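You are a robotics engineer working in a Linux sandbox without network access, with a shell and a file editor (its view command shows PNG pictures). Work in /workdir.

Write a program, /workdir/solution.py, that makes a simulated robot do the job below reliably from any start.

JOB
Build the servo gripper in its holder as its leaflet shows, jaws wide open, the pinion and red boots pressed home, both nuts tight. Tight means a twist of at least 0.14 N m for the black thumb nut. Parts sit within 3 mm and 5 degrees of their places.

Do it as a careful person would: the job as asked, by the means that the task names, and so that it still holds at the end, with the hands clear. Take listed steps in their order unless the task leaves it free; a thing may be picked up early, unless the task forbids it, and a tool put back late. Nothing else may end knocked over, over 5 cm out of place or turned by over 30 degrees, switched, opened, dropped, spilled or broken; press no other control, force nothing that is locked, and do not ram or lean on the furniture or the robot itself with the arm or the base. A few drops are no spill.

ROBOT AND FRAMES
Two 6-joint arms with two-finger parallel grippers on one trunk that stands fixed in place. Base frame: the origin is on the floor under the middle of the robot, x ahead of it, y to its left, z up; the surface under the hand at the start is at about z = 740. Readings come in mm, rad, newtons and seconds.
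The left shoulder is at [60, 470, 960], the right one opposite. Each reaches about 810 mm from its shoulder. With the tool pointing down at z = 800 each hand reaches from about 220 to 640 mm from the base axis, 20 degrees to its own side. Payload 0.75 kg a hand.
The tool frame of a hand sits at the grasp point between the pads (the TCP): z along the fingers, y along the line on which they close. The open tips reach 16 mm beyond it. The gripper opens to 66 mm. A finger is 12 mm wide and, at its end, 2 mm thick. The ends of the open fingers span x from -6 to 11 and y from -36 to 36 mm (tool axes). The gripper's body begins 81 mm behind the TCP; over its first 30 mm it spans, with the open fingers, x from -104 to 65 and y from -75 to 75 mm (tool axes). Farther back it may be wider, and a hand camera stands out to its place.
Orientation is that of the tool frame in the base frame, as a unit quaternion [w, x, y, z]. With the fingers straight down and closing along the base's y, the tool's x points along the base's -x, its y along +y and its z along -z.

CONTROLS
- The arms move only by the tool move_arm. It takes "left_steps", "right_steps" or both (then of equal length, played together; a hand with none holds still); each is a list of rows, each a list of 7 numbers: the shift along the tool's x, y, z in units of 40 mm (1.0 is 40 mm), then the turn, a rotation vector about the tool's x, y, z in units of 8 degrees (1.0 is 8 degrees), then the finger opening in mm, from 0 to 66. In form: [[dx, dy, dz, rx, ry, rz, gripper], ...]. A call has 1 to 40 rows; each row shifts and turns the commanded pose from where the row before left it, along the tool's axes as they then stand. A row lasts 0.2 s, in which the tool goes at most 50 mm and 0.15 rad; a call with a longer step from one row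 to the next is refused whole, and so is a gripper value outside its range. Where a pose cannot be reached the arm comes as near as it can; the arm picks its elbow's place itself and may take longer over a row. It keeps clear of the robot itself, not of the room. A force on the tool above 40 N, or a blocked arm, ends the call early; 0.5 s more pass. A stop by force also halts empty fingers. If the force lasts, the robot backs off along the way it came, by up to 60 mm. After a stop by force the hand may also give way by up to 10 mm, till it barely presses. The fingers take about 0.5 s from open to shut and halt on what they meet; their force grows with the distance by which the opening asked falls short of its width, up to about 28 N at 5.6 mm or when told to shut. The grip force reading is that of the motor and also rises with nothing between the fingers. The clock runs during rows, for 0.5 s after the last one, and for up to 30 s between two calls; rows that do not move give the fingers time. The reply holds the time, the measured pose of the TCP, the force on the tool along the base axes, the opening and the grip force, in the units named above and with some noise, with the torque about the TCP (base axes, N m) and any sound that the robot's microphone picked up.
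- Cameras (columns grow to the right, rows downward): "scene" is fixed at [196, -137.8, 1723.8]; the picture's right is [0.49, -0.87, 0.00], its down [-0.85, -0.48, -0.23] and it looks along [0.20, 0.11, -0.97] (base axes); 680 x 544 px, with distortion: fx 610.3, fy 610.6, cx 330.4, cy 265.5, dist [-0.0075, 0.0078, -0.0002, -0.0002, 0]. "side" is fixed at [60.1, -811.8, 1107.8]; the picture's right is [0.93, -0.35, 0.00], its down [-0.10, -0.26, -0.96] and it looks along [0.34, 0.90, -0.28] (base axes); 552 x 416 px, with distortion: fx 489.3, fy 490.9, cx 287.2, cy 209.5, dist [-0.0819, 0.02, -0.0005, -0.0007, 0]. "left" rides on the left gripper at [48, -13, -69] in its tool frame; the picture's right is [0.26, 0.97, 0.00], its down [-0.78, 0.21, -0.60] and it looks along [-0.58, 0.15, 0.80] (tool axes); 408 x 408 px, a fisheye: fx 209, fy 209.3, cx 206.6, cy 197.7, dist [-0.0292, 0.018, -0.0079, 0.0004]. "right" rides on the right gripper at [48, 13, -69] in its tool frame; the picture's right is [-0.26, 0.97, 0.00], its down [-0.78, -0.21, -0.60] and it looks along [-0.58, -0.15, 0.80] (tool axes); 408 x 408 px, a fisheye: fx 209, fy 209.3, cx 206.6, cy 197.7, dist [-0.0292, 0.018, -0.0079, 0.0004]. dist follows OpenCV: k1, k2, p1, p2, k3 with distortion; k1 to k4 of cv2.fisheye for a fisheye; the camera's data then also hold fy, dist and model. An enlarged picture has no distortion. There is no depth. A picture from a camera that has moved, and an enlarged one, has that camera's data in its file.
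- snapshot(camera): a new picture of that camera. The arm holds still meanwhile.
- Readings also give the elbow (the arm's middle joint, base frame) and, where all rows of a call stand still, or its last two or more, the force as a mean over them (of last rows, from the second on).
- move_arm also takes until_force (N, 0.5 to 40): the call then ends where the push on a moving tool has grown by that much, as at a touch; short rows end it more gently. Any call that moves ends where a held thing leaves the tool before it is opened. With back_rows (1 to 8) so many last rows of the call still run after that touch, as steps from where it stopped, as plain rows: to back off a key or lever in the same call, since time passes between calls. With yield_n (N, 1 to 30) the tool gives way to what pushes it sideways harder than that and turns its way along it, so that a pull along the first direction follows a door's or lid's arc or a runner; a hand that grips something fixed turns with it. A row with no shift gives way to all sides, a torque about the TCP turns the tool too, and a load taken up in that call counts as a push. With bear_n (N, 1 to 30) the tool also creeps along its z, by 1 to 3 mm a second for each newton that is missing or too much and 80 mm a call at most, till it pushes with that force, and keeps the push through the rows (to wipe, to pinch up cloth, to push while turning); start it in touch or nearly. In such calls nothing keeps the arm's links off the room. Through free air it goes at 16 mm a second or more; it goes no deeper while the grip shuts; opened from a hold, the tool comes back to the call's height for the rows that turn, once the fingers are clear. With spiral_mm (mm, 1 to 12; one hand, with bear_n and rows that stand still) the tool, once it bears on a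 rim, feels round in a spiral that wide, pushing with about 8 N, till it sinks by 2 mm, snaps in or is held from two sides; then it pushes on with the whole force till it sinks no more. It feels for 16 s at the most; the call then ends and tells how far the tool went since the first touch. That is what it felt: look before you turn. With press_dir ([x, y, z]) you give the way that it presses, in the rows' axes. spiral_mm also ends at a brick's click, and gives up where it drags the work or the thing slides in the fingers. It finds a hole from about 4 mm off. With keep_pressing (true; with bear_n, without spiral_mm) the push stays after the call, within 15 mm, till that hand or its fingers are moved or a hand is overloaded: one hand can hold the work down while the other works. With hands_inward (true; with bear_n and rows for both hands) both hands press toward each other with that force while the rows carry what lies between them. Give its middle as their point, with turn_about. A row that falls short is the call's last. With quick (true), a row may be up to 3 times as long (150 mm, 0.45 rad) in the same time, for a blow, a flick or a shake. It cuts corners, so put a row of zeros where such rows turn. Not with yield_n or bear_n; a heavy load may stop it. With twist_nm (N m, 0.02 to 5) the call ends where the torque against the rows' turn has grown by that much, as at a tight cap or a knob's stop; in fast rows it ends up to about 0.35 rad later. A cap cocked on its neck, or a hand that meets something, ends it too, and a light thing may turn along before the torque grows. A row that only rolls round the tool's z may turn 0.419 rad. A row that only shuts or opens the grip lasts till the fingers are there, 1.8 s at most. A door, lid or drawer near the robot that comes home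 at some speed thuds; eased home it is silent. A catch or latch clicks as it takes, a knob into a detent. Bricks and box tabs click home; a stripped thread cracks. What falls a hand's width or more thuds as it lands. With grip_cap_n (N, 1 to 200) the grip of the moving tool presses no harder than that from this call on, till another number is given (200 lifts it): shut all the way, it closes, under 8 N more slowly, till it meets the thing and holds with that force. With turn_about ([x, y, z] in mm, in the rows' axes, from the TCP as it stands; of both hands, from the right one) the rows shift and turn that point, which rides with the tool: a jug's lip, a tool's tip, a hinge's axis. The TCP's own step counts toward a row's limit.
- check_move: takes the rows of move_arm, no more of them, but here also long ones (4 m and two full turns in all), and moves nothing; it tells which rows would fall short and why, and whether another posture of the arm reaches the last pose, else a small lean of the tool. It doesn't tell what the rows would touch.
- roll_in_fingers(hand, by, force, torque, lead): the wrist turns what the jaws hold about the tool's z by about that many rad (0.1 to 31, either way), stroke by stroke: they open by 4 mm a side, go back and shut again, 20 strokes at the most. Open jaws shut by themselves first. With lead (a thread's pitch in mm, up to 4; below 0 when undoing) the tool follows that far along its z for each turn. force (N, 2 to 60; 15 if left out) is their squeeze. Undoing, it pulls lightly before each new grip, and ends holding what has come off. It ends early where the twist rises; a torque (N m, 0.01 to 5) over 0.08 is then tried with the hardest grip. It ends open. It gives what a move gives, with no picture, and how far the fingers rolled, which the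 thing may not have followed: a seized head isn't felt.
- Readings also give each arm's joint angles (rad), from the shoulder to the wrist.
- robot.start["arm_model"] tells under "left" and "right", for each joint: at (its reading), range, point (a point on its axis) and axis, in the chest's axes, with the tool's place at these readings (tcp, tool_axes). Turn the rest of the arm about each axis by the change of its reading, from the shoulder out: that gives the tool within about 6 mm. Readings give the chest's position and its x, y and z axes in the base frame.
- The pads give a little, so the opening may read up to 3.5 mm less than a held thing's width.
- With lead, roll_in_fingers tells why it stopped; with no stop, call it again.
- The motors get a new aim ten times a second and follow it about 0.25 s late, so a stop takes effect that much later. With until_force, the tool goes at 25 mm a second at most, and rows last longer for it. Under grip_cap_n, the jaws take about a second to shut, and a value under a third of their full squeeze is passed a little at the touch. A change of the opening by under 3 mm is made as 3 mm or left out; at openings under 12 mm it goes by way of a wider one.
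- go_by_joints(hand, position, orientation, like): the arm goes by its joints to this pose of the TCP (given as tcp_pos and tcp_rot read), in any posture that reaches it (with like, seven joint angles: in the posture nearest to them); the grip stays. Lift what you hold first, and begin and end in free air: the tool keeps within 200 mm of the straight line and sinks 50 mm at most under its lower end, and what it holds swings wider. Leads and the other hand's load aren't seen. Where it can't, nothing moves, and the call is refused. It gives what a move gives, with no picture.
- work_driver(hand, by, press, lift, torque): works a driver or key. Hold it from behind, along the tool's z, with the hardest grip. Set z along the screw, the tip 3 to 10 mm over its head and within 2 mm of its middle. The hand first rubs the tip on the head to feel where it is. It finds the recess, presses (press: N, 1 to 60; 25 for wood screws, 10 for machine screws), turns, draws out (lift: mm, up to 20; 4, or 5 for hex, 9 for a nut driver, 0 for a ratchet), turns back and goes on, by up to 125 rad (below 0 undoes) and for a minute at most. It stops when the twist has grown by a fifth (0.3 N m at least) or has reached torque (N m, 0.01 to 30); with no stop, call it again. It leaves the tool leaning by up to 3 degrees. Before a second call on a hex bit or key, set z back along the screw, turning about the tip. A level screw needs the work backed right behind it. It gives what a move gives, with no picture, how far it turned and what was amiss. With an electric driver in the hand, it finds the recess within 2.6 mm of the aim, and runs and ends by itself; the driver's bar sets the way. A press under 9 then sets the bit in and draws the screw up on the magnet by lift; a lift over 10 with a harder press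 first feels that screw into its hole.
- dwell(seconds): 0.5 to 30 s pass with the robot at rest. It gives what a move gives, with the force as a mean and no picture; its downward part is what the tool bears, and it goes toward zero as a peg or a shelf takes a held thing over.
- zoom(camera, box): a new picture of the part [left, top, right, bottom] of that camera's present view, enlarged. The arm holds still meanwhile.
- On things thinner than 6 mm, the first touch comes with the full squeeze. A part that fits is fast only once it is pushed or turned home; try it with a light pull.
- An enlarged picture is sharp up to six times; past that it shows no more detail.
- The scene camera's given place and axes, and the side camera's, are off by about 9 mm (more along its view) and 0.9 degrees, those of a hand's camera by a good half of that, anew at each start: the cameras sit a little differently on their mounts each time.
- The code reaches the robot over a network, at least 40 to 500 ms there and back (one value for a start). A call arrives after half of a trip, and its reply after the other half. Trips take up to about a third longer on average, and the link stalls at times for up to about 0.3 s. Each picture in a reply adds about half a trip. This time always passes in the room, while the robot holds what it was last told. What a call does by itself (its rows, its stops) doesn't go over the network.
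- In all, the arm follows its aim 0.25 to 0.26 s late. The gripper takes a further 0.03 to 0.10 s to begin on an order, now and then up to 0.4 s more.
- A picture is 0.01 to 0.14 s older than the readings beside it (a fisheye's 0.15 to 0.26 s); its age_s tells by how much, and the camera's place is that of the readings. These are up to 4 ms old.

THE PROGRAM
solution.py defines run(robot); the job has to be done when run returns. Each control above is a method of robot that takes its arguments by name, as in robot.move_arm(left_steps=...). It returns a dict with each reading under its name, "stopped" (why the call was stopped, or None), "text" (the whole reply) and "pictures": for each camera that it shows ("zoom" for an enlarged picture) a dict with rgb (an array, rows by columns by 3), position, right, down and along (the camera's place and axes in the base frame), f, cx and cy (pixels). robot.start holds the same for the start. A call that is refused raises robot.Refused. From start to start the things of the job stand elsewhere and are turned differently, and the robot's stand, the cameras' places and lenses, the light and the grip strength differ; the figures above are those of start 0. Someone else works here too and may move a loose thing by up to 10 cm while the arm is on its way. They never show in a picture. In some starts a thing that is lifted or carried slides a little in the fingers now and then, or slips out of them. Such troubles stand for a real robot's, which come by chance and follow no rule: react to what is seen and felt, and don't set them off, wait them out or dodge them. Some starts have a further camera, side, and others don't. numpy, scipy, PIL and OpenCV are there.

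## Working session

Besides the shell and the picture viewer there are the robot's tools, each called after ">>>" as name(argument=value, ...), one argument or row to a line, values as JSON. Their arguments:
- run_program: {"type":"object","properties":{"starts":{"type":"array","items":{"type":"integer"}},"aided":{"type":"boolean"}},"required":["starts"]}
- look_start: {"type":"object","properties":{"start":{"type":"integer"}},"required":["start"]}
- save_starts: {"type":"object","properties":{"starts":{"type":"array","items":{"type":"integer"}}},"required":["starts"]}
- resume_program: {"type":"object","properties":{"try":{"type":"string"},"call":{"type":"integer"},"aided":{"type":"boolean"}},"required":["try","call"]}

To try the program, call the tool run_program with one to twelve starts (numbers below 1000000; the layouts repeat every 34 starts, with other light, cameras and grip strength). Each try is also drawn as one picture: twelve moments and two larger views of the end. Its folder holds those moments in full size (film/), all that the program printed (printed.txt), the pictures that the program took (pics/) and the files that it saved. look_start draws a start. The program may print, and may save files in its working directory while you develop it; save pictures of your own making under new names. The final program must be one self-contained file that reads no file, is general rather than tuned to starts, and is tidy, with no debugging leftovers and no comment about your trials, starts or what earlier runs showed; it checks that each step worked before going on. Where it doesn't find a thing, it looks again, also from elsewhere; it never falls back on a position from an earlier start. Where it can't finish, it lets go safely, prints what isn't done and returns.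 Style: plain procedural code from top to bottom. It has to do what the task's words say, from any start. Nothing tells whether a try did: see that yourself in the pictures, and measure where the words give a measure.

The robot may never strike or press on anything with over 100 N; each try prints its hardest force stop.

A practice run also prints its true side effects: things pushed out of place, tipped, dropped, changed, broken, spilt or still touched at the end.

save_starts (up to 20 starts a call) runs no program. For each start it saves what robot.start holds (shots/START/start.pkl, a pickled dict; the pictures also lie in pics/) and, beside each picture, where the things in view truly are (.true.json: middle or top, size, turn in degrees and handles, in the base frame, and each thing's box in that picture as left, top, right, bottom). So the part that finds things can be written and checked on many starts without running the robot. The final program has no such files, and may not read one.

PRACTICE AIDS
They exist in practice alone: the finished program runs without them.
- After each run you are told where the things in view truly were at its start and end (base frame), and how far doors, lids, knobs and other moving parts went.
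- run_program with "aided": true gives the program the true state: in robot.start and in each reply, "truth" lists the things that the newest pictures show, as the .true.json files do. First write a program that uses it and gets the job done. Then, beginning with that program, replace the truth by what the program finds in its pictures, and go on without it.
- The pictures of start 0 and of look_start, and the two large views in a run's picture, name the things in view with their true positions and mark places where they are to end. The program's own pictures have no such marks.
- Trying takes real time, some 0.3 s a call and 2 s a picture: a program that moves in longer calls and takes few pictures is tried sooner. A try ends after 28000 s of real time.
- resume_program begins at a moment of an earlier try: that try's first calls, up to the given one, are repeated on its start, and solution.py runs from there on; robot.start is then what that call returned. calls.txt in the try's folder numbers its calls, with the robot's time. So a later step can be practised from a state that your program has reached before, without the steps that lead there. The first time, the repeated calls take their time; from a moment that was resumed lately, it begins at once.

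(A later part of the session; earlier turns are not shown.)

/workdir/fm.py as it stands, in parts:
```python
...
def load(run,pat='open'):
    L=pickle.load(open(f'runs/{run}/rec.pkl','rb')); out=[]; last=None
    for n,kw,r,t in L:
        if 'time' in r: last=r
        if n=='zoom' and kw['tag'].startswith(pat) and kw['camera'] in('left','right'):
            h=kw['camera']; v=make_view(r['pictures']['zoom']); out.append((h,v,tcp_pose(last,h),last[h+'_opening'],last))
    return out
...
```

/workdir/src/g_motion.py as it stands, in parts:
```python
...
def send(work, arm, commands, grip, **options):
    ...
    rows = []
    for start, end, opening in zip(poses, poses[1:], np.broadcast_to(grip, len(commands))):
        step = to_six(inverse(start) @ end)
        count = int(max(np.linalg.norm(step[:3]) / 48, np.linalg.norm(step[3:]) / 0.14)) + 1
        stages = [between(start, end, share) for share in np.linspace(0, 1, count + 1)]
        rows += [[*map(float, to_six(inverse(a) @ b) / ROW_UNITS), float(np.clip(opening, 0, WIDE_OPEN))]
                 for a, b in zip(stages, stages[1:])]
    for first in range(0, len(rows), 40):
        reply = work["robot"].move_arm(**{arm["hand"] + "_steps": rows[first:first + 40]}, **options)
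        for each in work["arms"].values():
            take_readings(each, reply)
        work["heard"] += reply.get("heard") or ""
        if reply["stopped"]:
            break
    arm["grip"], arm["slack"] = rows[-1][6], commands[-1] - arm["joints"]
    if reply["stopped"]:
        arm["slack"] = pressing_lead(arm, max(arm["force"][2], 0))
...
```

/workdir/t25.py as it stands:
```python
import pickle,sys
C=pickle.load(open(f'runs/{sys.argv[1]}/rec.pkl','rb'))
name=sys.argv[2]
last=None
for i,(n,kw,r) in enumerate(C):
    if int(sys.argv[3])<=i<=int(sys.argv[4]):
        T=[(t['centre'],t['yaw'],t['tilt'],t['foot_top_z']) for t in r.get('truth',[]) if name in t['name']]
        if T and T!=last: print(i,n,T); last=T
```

```bash
cd /workdir && python t25.py 026_start14 nut 570 872 | sed 's/\[7[0-9][0-9].0, /[/g; s/\.0//g; s/move_arm/m/' | cut -c1-130 | awk 'NR<400' | head -120
```

```text
570 m [([403, -60, 748], -95, 0, [756]), ([519, 94, 816], -44, 1, [807, 824])]
571 m [([403, -60, 748], -95, 0, [756]), ([518, 95, 815], 145, 0, [807, 823])]
574 m [([403, -60, 748], -95, 0, [756]), ([519, 94, 815], 145, 0, [807, 823])]
575 m [([403, -60, 748], -95, 0, [756]), ([519, 95, 814], -27, 0, [806, 822])]
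576 m [([403, -60, 748], -95, 0, [756]), ([518, 95, 814], -27, 0, [806, 822])]
579 m [([403, -60, 748], -95, 0, [756]), ([519, 94, 814], -27, 0, [806, 822])]
580 m [([403, -60, 748], -95, 0, [756]), ([519, 95, 814], -49, 0, [806, 822])]
581 m [([403, -60, 748], -95, 0, [756]), ([519, 94, 814], -72, 0, [806, 822])]
582 m [([403, -60, 748], -95, 0, [756]), ([519, 94, 814], -94, 0, [806, 822])]
583 m [([403, -60, 748], -95, 0, [756]), ([518, 95, 814], -117, 0, [806, 822])]
584 m [([403, -60, 748], -95, 0, [756]), ([519, 95, 814], -140, 0, [806, 822])]
585 m [([403, -60, 748], -95, 0, [756]), ([518, 94, 814], -162, 0, [806, 822])]
586 m [([403, -60, 748], -95, 0, [756]), ([519, 94, 814], 176, 0, [806, 822])]
587 m [([403, -60, 748], -95, 0, [756]), ([518, 95, 814], 162, 0, [806, 822])]
591 m [([403, -60, 748], -95, 0, [756]), ([518, 95, 814], 147, 0, [806, 822])]
592 m [([403, -60, 748], -95, 0, [756]), ([518, 95, 814], 134, 0, [806, 822])]
593 m [([403, -60, 748], -95, 0, [756]), ([518, 95, 814], 126, 0, [806, 822])]
594 m [([403, -60, 748], -95, 0, [756]), ([518, 95, 814], 116, 0, [806, 822])]
595 m [([403, -60, 748], -95, 0, [756]), ([518, 95, 814], 110, 0, [806, 822])]
596 m [([403, -60, 748], -95, 0, [756]), ([518, 95, 814], 105, 0, [806, 822])]
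597 m [([403, -60, 748], -95, 0, [756]), ([518, 95, 814], 100, 0, [806, 822])]
598 m [([403, -60, 748], -95, 0, [756]), ([519, 95, 814], 100, 1, [806, 822])]
599 m [([403, -60, 748], -95, 0, [756]), ([519, 95, 814], 103, 0, [806, 822])]
600 m [([403, -60, 748], -95, 0, [756]), ([519, 95, 814], 120, 0, [806, 822])]
601 m [([403, -60, 748], -95, 0, [756]), ([519, 94, 814], 121, 0, [806, 822])]
602 m [([403, -60, 748], -95, 0, [756]), ([518, 95, 814], 113, 0, [806, 822])]
603 m [([403, -60, 748], -95, 0, [756]), ([518, 95, 814], 106, 0, [806, 822])]
604 m [([403, -60, 748], -95, 0, [756]), ([518, 95, 814], 99, 0, [806, 822])]
605 m [([403, -60, 748], -95, 0, [756]), ([518, 95, 814], 97, 0, [806, 822])]
606 m [([403, -60, 748], -95, 0, [756]), ([518, 95, 814], 95, 0, [806, 822])]
607 m [([403, -60, 748], -95, 0, [756]), ([518, 95, 814], 94, 0, [806, 822])]
608 m [([403, -60, 748], -95, 0, [756]), ([518, 95, 814], 92, 0, [806, 822])]
609 m [([403, -60, 748], -95, 0, [756]), ([519, 95, 814], 92, 1, [806, 822])]
610 m [([403, -60, 748], -95, 0, [756]), ([518, 95, 814], 94, 0, [806, 822])]
611 m [([403, -60, 748], -95, 0, [756]), ([518, 95, 814], 95, 0, [806, 822])]
613 m [([403, -60, 748], -95, 0, [756]), ([518, 95, 814], 96, 0, [806, 822])]
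614 m [([403, -60, 748], -95, 0, [756]), ([518, 95, 814], 97, 0, [806, 822])]
618 m [([403, -60, 748], -95, 0, [756]), ([518, 95, 814], 98, 0, [806, 822])]
621 m [([403, -60, 748], -95, 0, [756]), ([518, 95, 814], 99, 0, [806, 822])]
622 m [([401, -59, 769], -95, 1, [777]), ([518, 95, 814], 99, 0, [806, 822])]
624 m [([402, -58, 864], -96, 1, [856, 872]), ([518, 95, 814], 100, 0, [806, 822])]
625 m [([452, 95, 845], -19, 1, [837, 853]), ([518, 95, 814], 101, 0, [806, 822])]
628 m [([453, 96, 831], -19, 1, [822, 839]), ([518, 95, 814], 101, 0, [806, 822])]
630 zoom [([453, 96, 830], -19, 1, [822, 839]), ([518, 95, 814], 101, 0, [806, 822])]
631 m [([454, 95, 829], -20, 1, [821, 838]), ([518, 95, 814], 101, 0, [806, 822])]
632 m [([452, 96, 821], -19, 3, [812, 830]), ([518, 95, 814], 101, 0, [806, 822])]
633 m [([454, 95, 825], -18, 3, [816, 834]), ([518, 95, 814], 101, 0, [806, 822])]
634 m [([455, 93, 826], -18, 4, [817, 835]), ([518, 95, 814], 101, 0, [806, 822])]
635 m [([452, 94, 825], -17, 4, [816, 834]), ([518, 95, 814], 102, 0, [806, 822])]
636 m [([454, 93, 825], -18, 4, [816, 834]), ([518, 95, 814], 102, 0, [806, 822])]
637 m [([454, 95, 825], -18, 4, [816, 834]), ([518, 95, 814], 102, 0, [806, 822])]
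638 m [([453, 94, 826], -18, 4, [816, 835]), ([518, 95, 814], 102, 0, [806, 822])]
639 m [([453, 93, 826], -17, 4, [817, 835]), ([518, 95, 814], 102, 0, [806, 822])]
640 m [([454, 93, 825], -18, 4, [816, 834]), ([518, 95, 814], 102, 0, [806, 822])]
641 m [([453, 95, 825], -18, 4, [816, 834]), ([518, 95, 814], 102, 0, [806, 822])]
642 m [([454, 93, 826], -18, 4, [817, 835]), ([518, 95, 814], 102, 0, [806, 822])]
643 m [([454, 94, 826], -18, 4, [817, 835]), ([518, 95, 814], 103, 0, [806, 822])]
644 m [([453, 95, 820], -18, 1, [812, 829]), ([519, 95, 814], 102, 1, [806, 822])]
645 m [([452, 95, 820], -17, 0, [812, 828]), ([518, 95, 814], 103, 0, [806, 822])]
646 m [([452, 95, 820], -18, 0, [812, 828]), ([518, 95, 814], 103, 0, [806, 822])]
650 m [([453, 95, 820], -93, 0, [812, 828]), ([519, 95, 814], 103, 0, [806, 822])]
652 m [([453, 95, 820], -93, 0, [812, 828]), ([518, 95, 814], 103, 0, [806, 822])]
653 m [([452, 95, 820], -93, 0, [812, 828]), ([519, 95, 814], 103, 0, [806, 822])]
654 m [([452, 95, 820], -93, 0, [812, 828]), ([518, 95, 814], 103, 0, [806, 822])]
655 zoom [([453, 95, 820], -93, 0, [812, 828]), ([518, 95, 814], 103, 0, [806, 822])]
658 m [([453, 95, 820], -93, 0, [812, 828]), ([518, 95, 814], 104, 0, [806, 822])]
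659 m [([452, 95, 820], -93, 0, [812, 828]), ([519, 95, 814], 104, 0, [806, 822])]
660 zoom [([452, 95, 820], -93, 0, [812, 828]), ([518, 95, 814], 104, 0, [806, 822])]
661 m [([453, 95, 820], -93, 0, [812, 828]), ([518, 95, 814], 104, 0, [806, 822])]
662 m [([452, 95, 820], -93, 0, [812, 828]), ([518, 95, 814], 104, 0, [806, 822])]
663 m [([453, 95, 820], -93, 0, [812, 828]), ([518, 95, 814], 104, 0, [806, 822])]
664 m [([452, 95, 820], -94, 0, [812, 828]), ([518, 95, 814], 104, 0, [806, 822])]
665 m [([452, 94, 819], 94, 0, [811, 827]), ([518, 95, 814], 105, 0, [806, 822])]
666 m [([452, 95, 819], 94, 0, [811, 827]), ([518, 95, 814], 105, 0, [806, 822])]
669 m [([453, 95, 819], -79, 0, [811, 827]), ([519, 95, 814], 105, 0, [806, 822])]
670 m [([452, 95, 819], -79, 0, [811, 827]), ([518, 95, 814], 105, 0, [806, 822])]
673 m [([451, 96, 818], 108, 0, [810, 826]), ([517, 95, 814], 105, 0, [806, 822])]
674 m [([452, 95, 818], 108, 0, [810, 826]), ([518, 95, 814], 105, 0, [806, 822])]
675 m [([452, 95, 818], 108, 0, [810, 826]), ([518, 95, 814], 106, 0, [806, 822])]
680 m [([452, 95, 818], -65, 0, [810, 826]), ([518, 95, 814], 106, 0, [806, 822])]
682 m [([452, 95, 818], -65, 0, [810, 826]), ([518, 95, 814], 107, 0, [806, 822])]
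683 m [([451, 96, 818], -65, 1, [810, 826]), ([517, 96, 815], 107, 1, [807, 823])]
684 m [([453, 95, 817], 122, 0, [809, 825]), ([519, 95, 814], 109, 0, [806, 822])]
685 m [([452, 95, 817], 122, 0, [809, 825]), ([518, 95, 814], 109, 0, [806, 822])]
686 m [([452, 95, 817], 122, 0, [809, 825]), ([518, 95, 814], 110, 0, [806, 822])]
687 m [([452, 95, 817], 122, 0, [809, 825]), ([518, 95, 814], 113, 0, [806, 822])]
688 m [([452, 95, 817], -50, 0, [809, 825]), ([518, 95, 814], 116, 0, [806, 822])]
690 m [([452, 95, 817], -50, 0, [809, 825]), ([518, 95, 814], 117, 0, [806, 822])]
691 m [([452, 96, 817], -50, 0, [809, 825]), ([518, 95, 814], 120, 0, [806, 822])]
692 m [([453, 95, 817], 137, 0, [809, 825]), ([519, 94, 814], 125, 0, [806, 822])]
693 m [([452, 95, 816], 137, 0, [808, 824]), ([518, 95, 814], 125, 0, [806, 822])]
694 m [([452, 95, 816], 137, 0, [808, 824]), ([518, 95, 814], 126, 0, [806, 822])]
696 m [([452, 95, 816], 137, 0, [808, 824]), ([518, 95, 814], 127, 0, [806, 822])]
698 m [([452, 95, 816], 137, 0, [808, 824]), ([519, 95, 814], 127, 0, [806, 822])]
699 m [([452, 95, 816], -35, 0, [808, 824]), ([518, 95, 814], 130, 0, [806, 822])]
700 m [([452, 95, 816], -35, 0, [808, 824]), ([518, 95, 814], 131, 0, [806, 822])]
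701 m [([452, 95, 816], -35, 0, [808, 824]), ([518, 95, 814], 133, 0, [806, 822])]
702 m [([452, 95, 816], -35, 0, [808, 824]), ([518, 95, 814], 134, 0, [806, 822])]
704 m [([452, 95, 816], -36, 0, [808, 824]), ([518, 95, 814], 135, 0, [806, 822])]
705 m [([453, 94, 815], 151, 0, [807, 823]), ([519, 94, 814], 135, 0, [806, 822])]
706 m [([452, 95, 815], 151, 0, [807, 823]), ([518, 95, 814], 135, 0, [806, 822])]
707 m [([452, 95, 815], 151, 0, [807, 823]), ([518, 94, 814], 135, 0, [806, 822])]
708 m [([452, 95, 815], 151, 0, [807, 823]), ([518, 95, 814], 135, 0, [806, 822])]
710 m [([453, 95, 816], 151, 0, [808, 824]), ([519, 95, 814], 135, 0, [806, 822])]
711 m [([453, 94, 815], -22, 0, [807, 823]), ([519, 94, 814], 135, 0, [806, 822])]
712 m [([452, 95, 815], -22, 0, [807, 823]), ([519, 95, 814], 135, 0, [806, 822])]
714 m [([452, 95, 815], -22, 0, [807, 823]), ([518, 95, 814], 135, 0, [806, 822])]
715 m [([452, 95, 815], -23, 0, [807, 823]), ([518, 95, 814], 135, 0, [806, 822])]
716 m [([452, 95, 814], 165, 0, [806, 822]), ([518, 95, 814], 135, 0, [806, 822])]
721 m [([453, 94, 815], 165, 0, [807, 823]), ([519, 94, 814], 136, 0, [806, 822])]
722 m [([453, 94, 815], 143, 1, [807, 823]), ([519, 94, 814], 136, 1, [806, 822])]
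723 m [([453, 94, 815], 121, 0, [806, 823]), ([519, 94, 814], 136, 0, [806, 822])]
724 m [([452, 94, 814], 98, 0, [806, 822]), ([518, 94, 814], 136, 0, [806, 822])]
725 m [([452, 94, 814], 76, 0, [806, 822]), ([518, 94, 814], 136, 0, [806, 822])]
726 m [([453, 94, 814], 53, 0, [806, 822]), ([519, 94, 814], 136, 0, [806, 822])]
727 m [([453, 94, 814], 30, 0, [806, 822]), ([519, 94, 814], 136, 0, [806, 822])]
728 m [([453, 94, 814], 8, 0, [806, 822]), ([519, 94, 814], 136, 0, [806, 822])]
729 m [([453, 94, 814], -6, 0, [806, 822]), ([519, 94, 814], 136, 0, [806, 822])]
730 m [([453, 95, 814], -6, 0, [806, 822]), ([519, 95, 814], 136, 0, [806, 822])]
733 m [([451, 96, 814], -6, 0, [806, 822]), ([517, 95, 814], 135, 0, [806, 822])]
```

```bash
cd /workdir && python - <<'E'
import pickle
C=pickle.load(open('runs/026_start14/rec.pkl','rb'))
last=None;t=0
for i,(n,kw,r) in enumerate(C):
    t=r.get('time',t)
    if i>=586:
        T=[t_['yaw'] for t_ in r.get('truth',[]) if 'nut' in t_['name']]
        if n=='move_arm' and (i<612 or 680<i<706 or i>728) and (T!=last):
            h='left' if 'left_steps' in kw else 'right'
            print(i,round(t),T,h[0],r[h+'_opening'],r[h+'_wrist_force'],r[h+'_torque'][2],r.get('heard') or ''); last=T
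E
cat runs/026_start14/printed.txt | tail -20
```

```text
586 758 [-95.0, 176.0] l 20.5 [-17.5, 13.1, 1.4] 0.12 
587 759 [-95.0, 162.0] l 20.5 [-18.9, 13.2, 2.6] 0.19 
591 768 [-95.0, 147.0] l 20.5 [15.2, -15.7, -2.3] 0.2 
592 770 [-95.0, 134.0] l 20.5 [15.6, -13.9, -0.6] 0.25 
593 771 [-95.0, 126.0] l 20.5 [17.0, -15.9, -2.3] 0.29 
594 772 [-95.0, 116.0] l 20.9 [-8.8, 7.5, 2.5] 0.17 
595 773 [-95.0, 110.0] l 20.5 [-13.8, 10.6, 1.6] 0.26 
596 774 [-95.0, 105.0] l 20.5 [-15.7, 10.1, 0.6] 0.29 
597 776 [-95.0, 100.0] l 20.5 [-9.8, 7.3, 0.1] 0.24 
599 777 [-95.0, 103.0] l 30.6 [-15.1, 11.6, 1.0] 0.06 
600 783 [-95.0, 120.0] l 30.6 [4.6, -3.7, 1.9] 0.01 
601 784 [-95.0, 121.0] l 20.5 [3.9, -4.1, 1.9] -0.05 
602 785 [-95.0, 113.0] l 20.5 [11.0, -11.5, -0.2] 0.27 
603 787 [-95.0, 106.0] l 20.5 [17.3, -14.9, -3.0] 0.22 
604 788 [-95.0, 99.0] l 20.5 [16.9, -13.9, -2.0] 0.1 
605 789 [-95.0, 97.0] l 20.5 [-4.2, 5.1, 1.4] 0.16 
606 790 [-95.0, 95.0] l 20.5 [-14.2, 11.9, 1.6] 0.2 
607 791 [-95.0, 94.0] l 20.5 [-16.5, 11.2, 0.8] 0.17 
608 792 [-95.0, 92.0] l 20.9 [-18.6, 13.4, 0.7] 0.23 
610 795 [-95.0, 94.0] l 30.2 [13.1, -10.0, 0.3] -0.04 
611 797 [-95.0, 95.0] l 30.2 [20.8, -15.5, -1.5] 0.04 
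681 908 [-65.0, 106.0] l 30.6 [5.2, -3.5, -4.0] -0.03 
682 914 [-65.0, 107.0] l 30.6 [14.3, -13.7, -2.3] 0.0 
684 920 [122.0, 109.0] l 20.5 [14.7, -13.3, 0.9] 0.07 
686 927 [122.0, 110.0] l 30.6 [6.3, -6.0, -4.7] -0.02 
687 928 [122.0, 113.0] l 20.5 [14.2, -13.7, -0.9] -0.01 
688 933 [-50.0, 116.0] l 20.5 [12.0, -12.9, 0.1] 0.05 
690 940 [-50.0, 117.0] l 30.2 [9.5, -10.4, -3.4] 0.01 
691 941 [-50.0, 120.0] l 20.2 [11.7, -11.3, 0.5] -0.07 
692 946 [137.0, 125.0] l 20.2 [12.5, -13.0, -0.5] 0.06 
694 953 [137.0, 126.0] l 30.2 [13.8, -13.9, -3.9] -0.01 
696 954 [137.0, 127.0] l 30.2 [5.2, -5.0, -6.0] -0.04 
699 962 [-35.0, 130.0] l 20.2 [14.4, -14.2, -0.3] 0.07 
700 962 [-35.0, 131.0] l 30.2 [5.9, -6.2, -4.6] -0.02 
701 968 [-35.0, 133.0] l 30.2 [14.2, -13.3, -2.0] 0.02 
702 969 [-35.0, 134.0] l 30.2 [-11.3, 9.8, -0.3] 0.02 
704 971 [-36.0, 135.0] l 20.5 [10.0, -10.4, 0.1] 0.03 
705 976 [151.0, 135.0] l 20.5 [6.6, -7.8, -5.4] 0.0 
729 1022 [-6.0, 136.0] l 20.5 [0.6, -2.0, -0.1] 0.12 
733 1031 [-6.0, 135.0] l 20.5 [4.4, -3.6, -0.4] 0.0 
734 1032 [-28.0, 135.0] l 20.5 [-11.9, 12.7, 2.6] 0.18 
735 1033 [-47.0, 135.0] l 20.5 [-4.4, 3.5, 2.3] 0.33 
736 1034 [-48.0, 135.0] l 20.5 [-11.5, 10.0, 3.1] 0.41 
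737 1035 [-49.0, 135.0] l 20.5 [-7.7, 6.5, 1.5] 0.4 
738 1036 [-50.0, 135.0] l 20.5 [14.2, -14.8, -0.5] 0.4 
740 1039 [-51.0, 135.0] l 20.5 [12.7, -15.8, -0.3] 0.4 
741 1040 [-52.0, 135.0] l 20.2 [9.2, -12.9, -1.8] 0.3 
747 1050 [-53.0, 135.0] l 20.5 [-3.7, 3.0, 3.2] 0.33 
750 1054 [-54.0, 135.0] l 20.5 [12.6, -12.7, -5.3] 0.4 
751 1055 [-56.0, 135.0] l 20.2 [14.5, -16.4, 0.8] 0.31 
753 1057 [-55.0, 135.0] l 0.0 [-4.0, 3.0, -0.8] 0.01 
754 1058 [-55.0, 136.0] l 29.9 [5.5, -5.9, 1.3] -0.04 
```

```bash
cd /workdir && grep -h " built \| in hand " runs/02[5-6]*/log.txt | cut -c1-110 | grep built | head -30; grep -h " in hand " runs/026_start14/log.txt | cut -c1-90 | awk 'NR%3==0' | head -24; grep -h "peck\|start thread\|started" runs/026_start14/log.txt | cut -c1-150 | tail -22
```

```text
88 148 built servo found 0.63 n 219 [0.3 0.5 -1.3 -0.9 -0.5 0.2]
131 214 built plate found 0.64 n 1184 [-0. 0.1 -0.4 0.3 -0.2 -0. ]
91 139 built servo found 0.63 n 224 [-0.3 -0.3 -1.2 -0.8 -0.2 0.2]
130 186 built plate found 0.67 n 1192 [-0.2 0.6 -1.3 0.3 -0.1 -0. ]
200 277 built pinion found 0.64 n 126 [-1. 0.4 -0.2 0.4 0.4 -1.9]
89 126 built servo found 0.55 n 181 [-0.5 -0.5 -2.2 0.2 0.8 -0.1]
161 207 built plate found 0.60 n 1186 [0.2 0.4 -1.1 0.2 -0.1 0. ]
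305 359 built pinion found 0.63 n 127 [-1.9 -0.1 -0.6 -0.1 0.1 -0.7]
340 395 built rack found 0.53 n 122 [0.7 0.3 -0.6 -0.3 0.2 -0.1]
432 488 built rack found 0.52 n 231 [1.1 -0.9 -0.4 -0.1 -0.2 0.8]
466 526 built cover found 0.86 n 143 [-0.4 0. 0.2 -0.3 0.7 0. ]
512 579 built nut found 0.33 n 101 [0.4 1.2 7.9 0.8 0.3 -0. ]
656 845 built nut found 0.41 n 84 [-0.2 0.6 4.9 0.2 0.5 0. ]
67 104 in hand found 0.55 n 233 [-0.3 -0.1 0.4 -0. 0.1 -0.1]
130 179 in hand found 0.54 n 1154 [0. -0. 0.1 -0.1 -0.1 -0.1]
174 225 in hand found 0.56 n 66 [0.3 0.4 -0.6 0.5 -0.3 0.1]
192 245 in hand found 0.64 n 65 [-0. 0. 0.1 0.2 2.8 0.4]
251 304 in hand found 0.64 n 65 [0. -0. -0. -0.1 0.1 -0. ]
293 350 in hand found 0.64 n 65 [0.3 -0. -0.6 0.4 0.3 0.4]
320 381 in hand found 0.67 n 138 [-0. -0.1 -0.1 0. 0. -0.1]
351 407 in hand found 0.58 n 260 [-0. -0.1 -0.3 0.2 -0. 0.1]
370 427 in hand found 0.58 n 263 [0.1 -0. -0.1 -0.4 0.9 0.1]
421 480 in hand found 0.56 n 267 [0. -0. -0. 0.2 -0.1 -0.1]
449 513 in hand found 0.80 n 152 [-0. 0. -0.1 0. 0. -0. ]
482 550 in hand found 0.33 n 90 [-0.1 0.1 0.4 -0.9 0.6 0.3]
623 811 in hand found 0.31 n 75 [-0.4 0.1 0.8 0. 0.3 0. ]
648 837 in hand found 0.31 n 75 [0.1 -0.1 -0.2 0.1 1.2 0. ]
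365 419 peck (0, 0) 6.0 [1.3 0.9 -1.4 -1. -0.1 -0.2] [-1. 1. 5.]
366 425 peck (0, 0) None [0.6 1.4 -2.2 -1.1 -0.4 0.2] [10. -9. 6.]
379 434 peck (0, 0) 3.5 [1.1 0.7 -0.8 -0.4 0.4 -0. ] [-9. 9. 3.]
380 435 peck (0, 0) 6.0 [1.3 1. -1. -0.3 0.4 -0.2] [4. -3. 7.]
381 441 peck (0, 0) None [-0.5 -1. -3.6 -0.9 0.4 0.5] [-4. 3. 4.]
396 452 peck (0.8, 0) 3.5 [1. 1.6 -1.6 1.1 -1. -0.2] [-5. 4. 4.]
397 453 peck (0.8, 0) 6.0 [1.4 2.3 -1.7 1.2 -1.1 -0.3] [2. -3. 8.]
398 459 peck (0.8, 0) None [1.2 1.2 -1.8 0.9 -1.1 -0. ] [1. -0. 6.]
417 473 peck (-0.8, 0) 3.5 [-1.1 -0.1 0.3 0.7 -1. 0.2] [-2. 1. 3.]
418 474 peck (-0.8, 0) 6.0 [-2.3 -0.6 -2.3 0.7 -1. 0.2] [3. -2. 3.]
419 480 peck (-0.8, 0) None [0.2 -0.3 -6.1 0.8 -1.5 0.3] [-6. 4. 0.]
454 518 peck (0, 0) 3.5 [0.2 -0.2 -5.1 -0.3 0.9 -0.2] [-7. 9. 1.]
500 563 peck (0, 0) 3.5 [0.9 0.7 -1.2 -1.5 -0.9 6. ] [-9. 7. 6.]
501 564 peck (0, 0) 6.0 [1. 0.9 -1.2 -1.5 -0.8 6. ] [-11. 10. 7.]
502 570 peck (0, 0) None [0.8 0. -1.4 -1.7 0.2 4.6] [-4. 3. 8.]
505 570 start thread [0. -127.5] [([403.0, -60.0, 748.0], -95.0, 0, [740.0, 756.0]), ([519.0, 94.0, 820.0], -165.0, 0, [812.0, 828.0])]
506 575 started [-17. 13. 4.] [-0.28 -0.16 0.11] [([403.0, -60.0, 748.0], -95.0, 0, [740.0, 756.0]), ([519.0, 94.0, 820.0], 62.0, 1, [811.0, 828.0])]
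644 831 peck (0, 0) 3.5 [-0.6 -0.2 -1.6 -1.4 -0.9 0.7] [-6. 10. 3.]
645 832 peck (0, 0) 6.0 [-0.4 -0.4 -2. -1.3 -0.8 1. ] [1. -3. 5.]
646 837 peck (0, 0) None [0.2 -1. -2.2 -1.2 -0.5 0.7] [4. -8. 6.]
649 837 start thread [0. -75.] [([452.0, 95.0, 820.0], -18.0, 0, [812.0, 828.0]), ([518.0, 95.0, 814.0], 103.0, 0, [806.0, 822.0])]
650 841 started [10. -10. -6.] [0.39 0.12 0.05] [([453.0, 95.0, 820.0], -93.0, 0, [812.0, 828.0]), ([519.0, 95.0, 814.0], 103.0, 0, [806.0, 822.0])]
```

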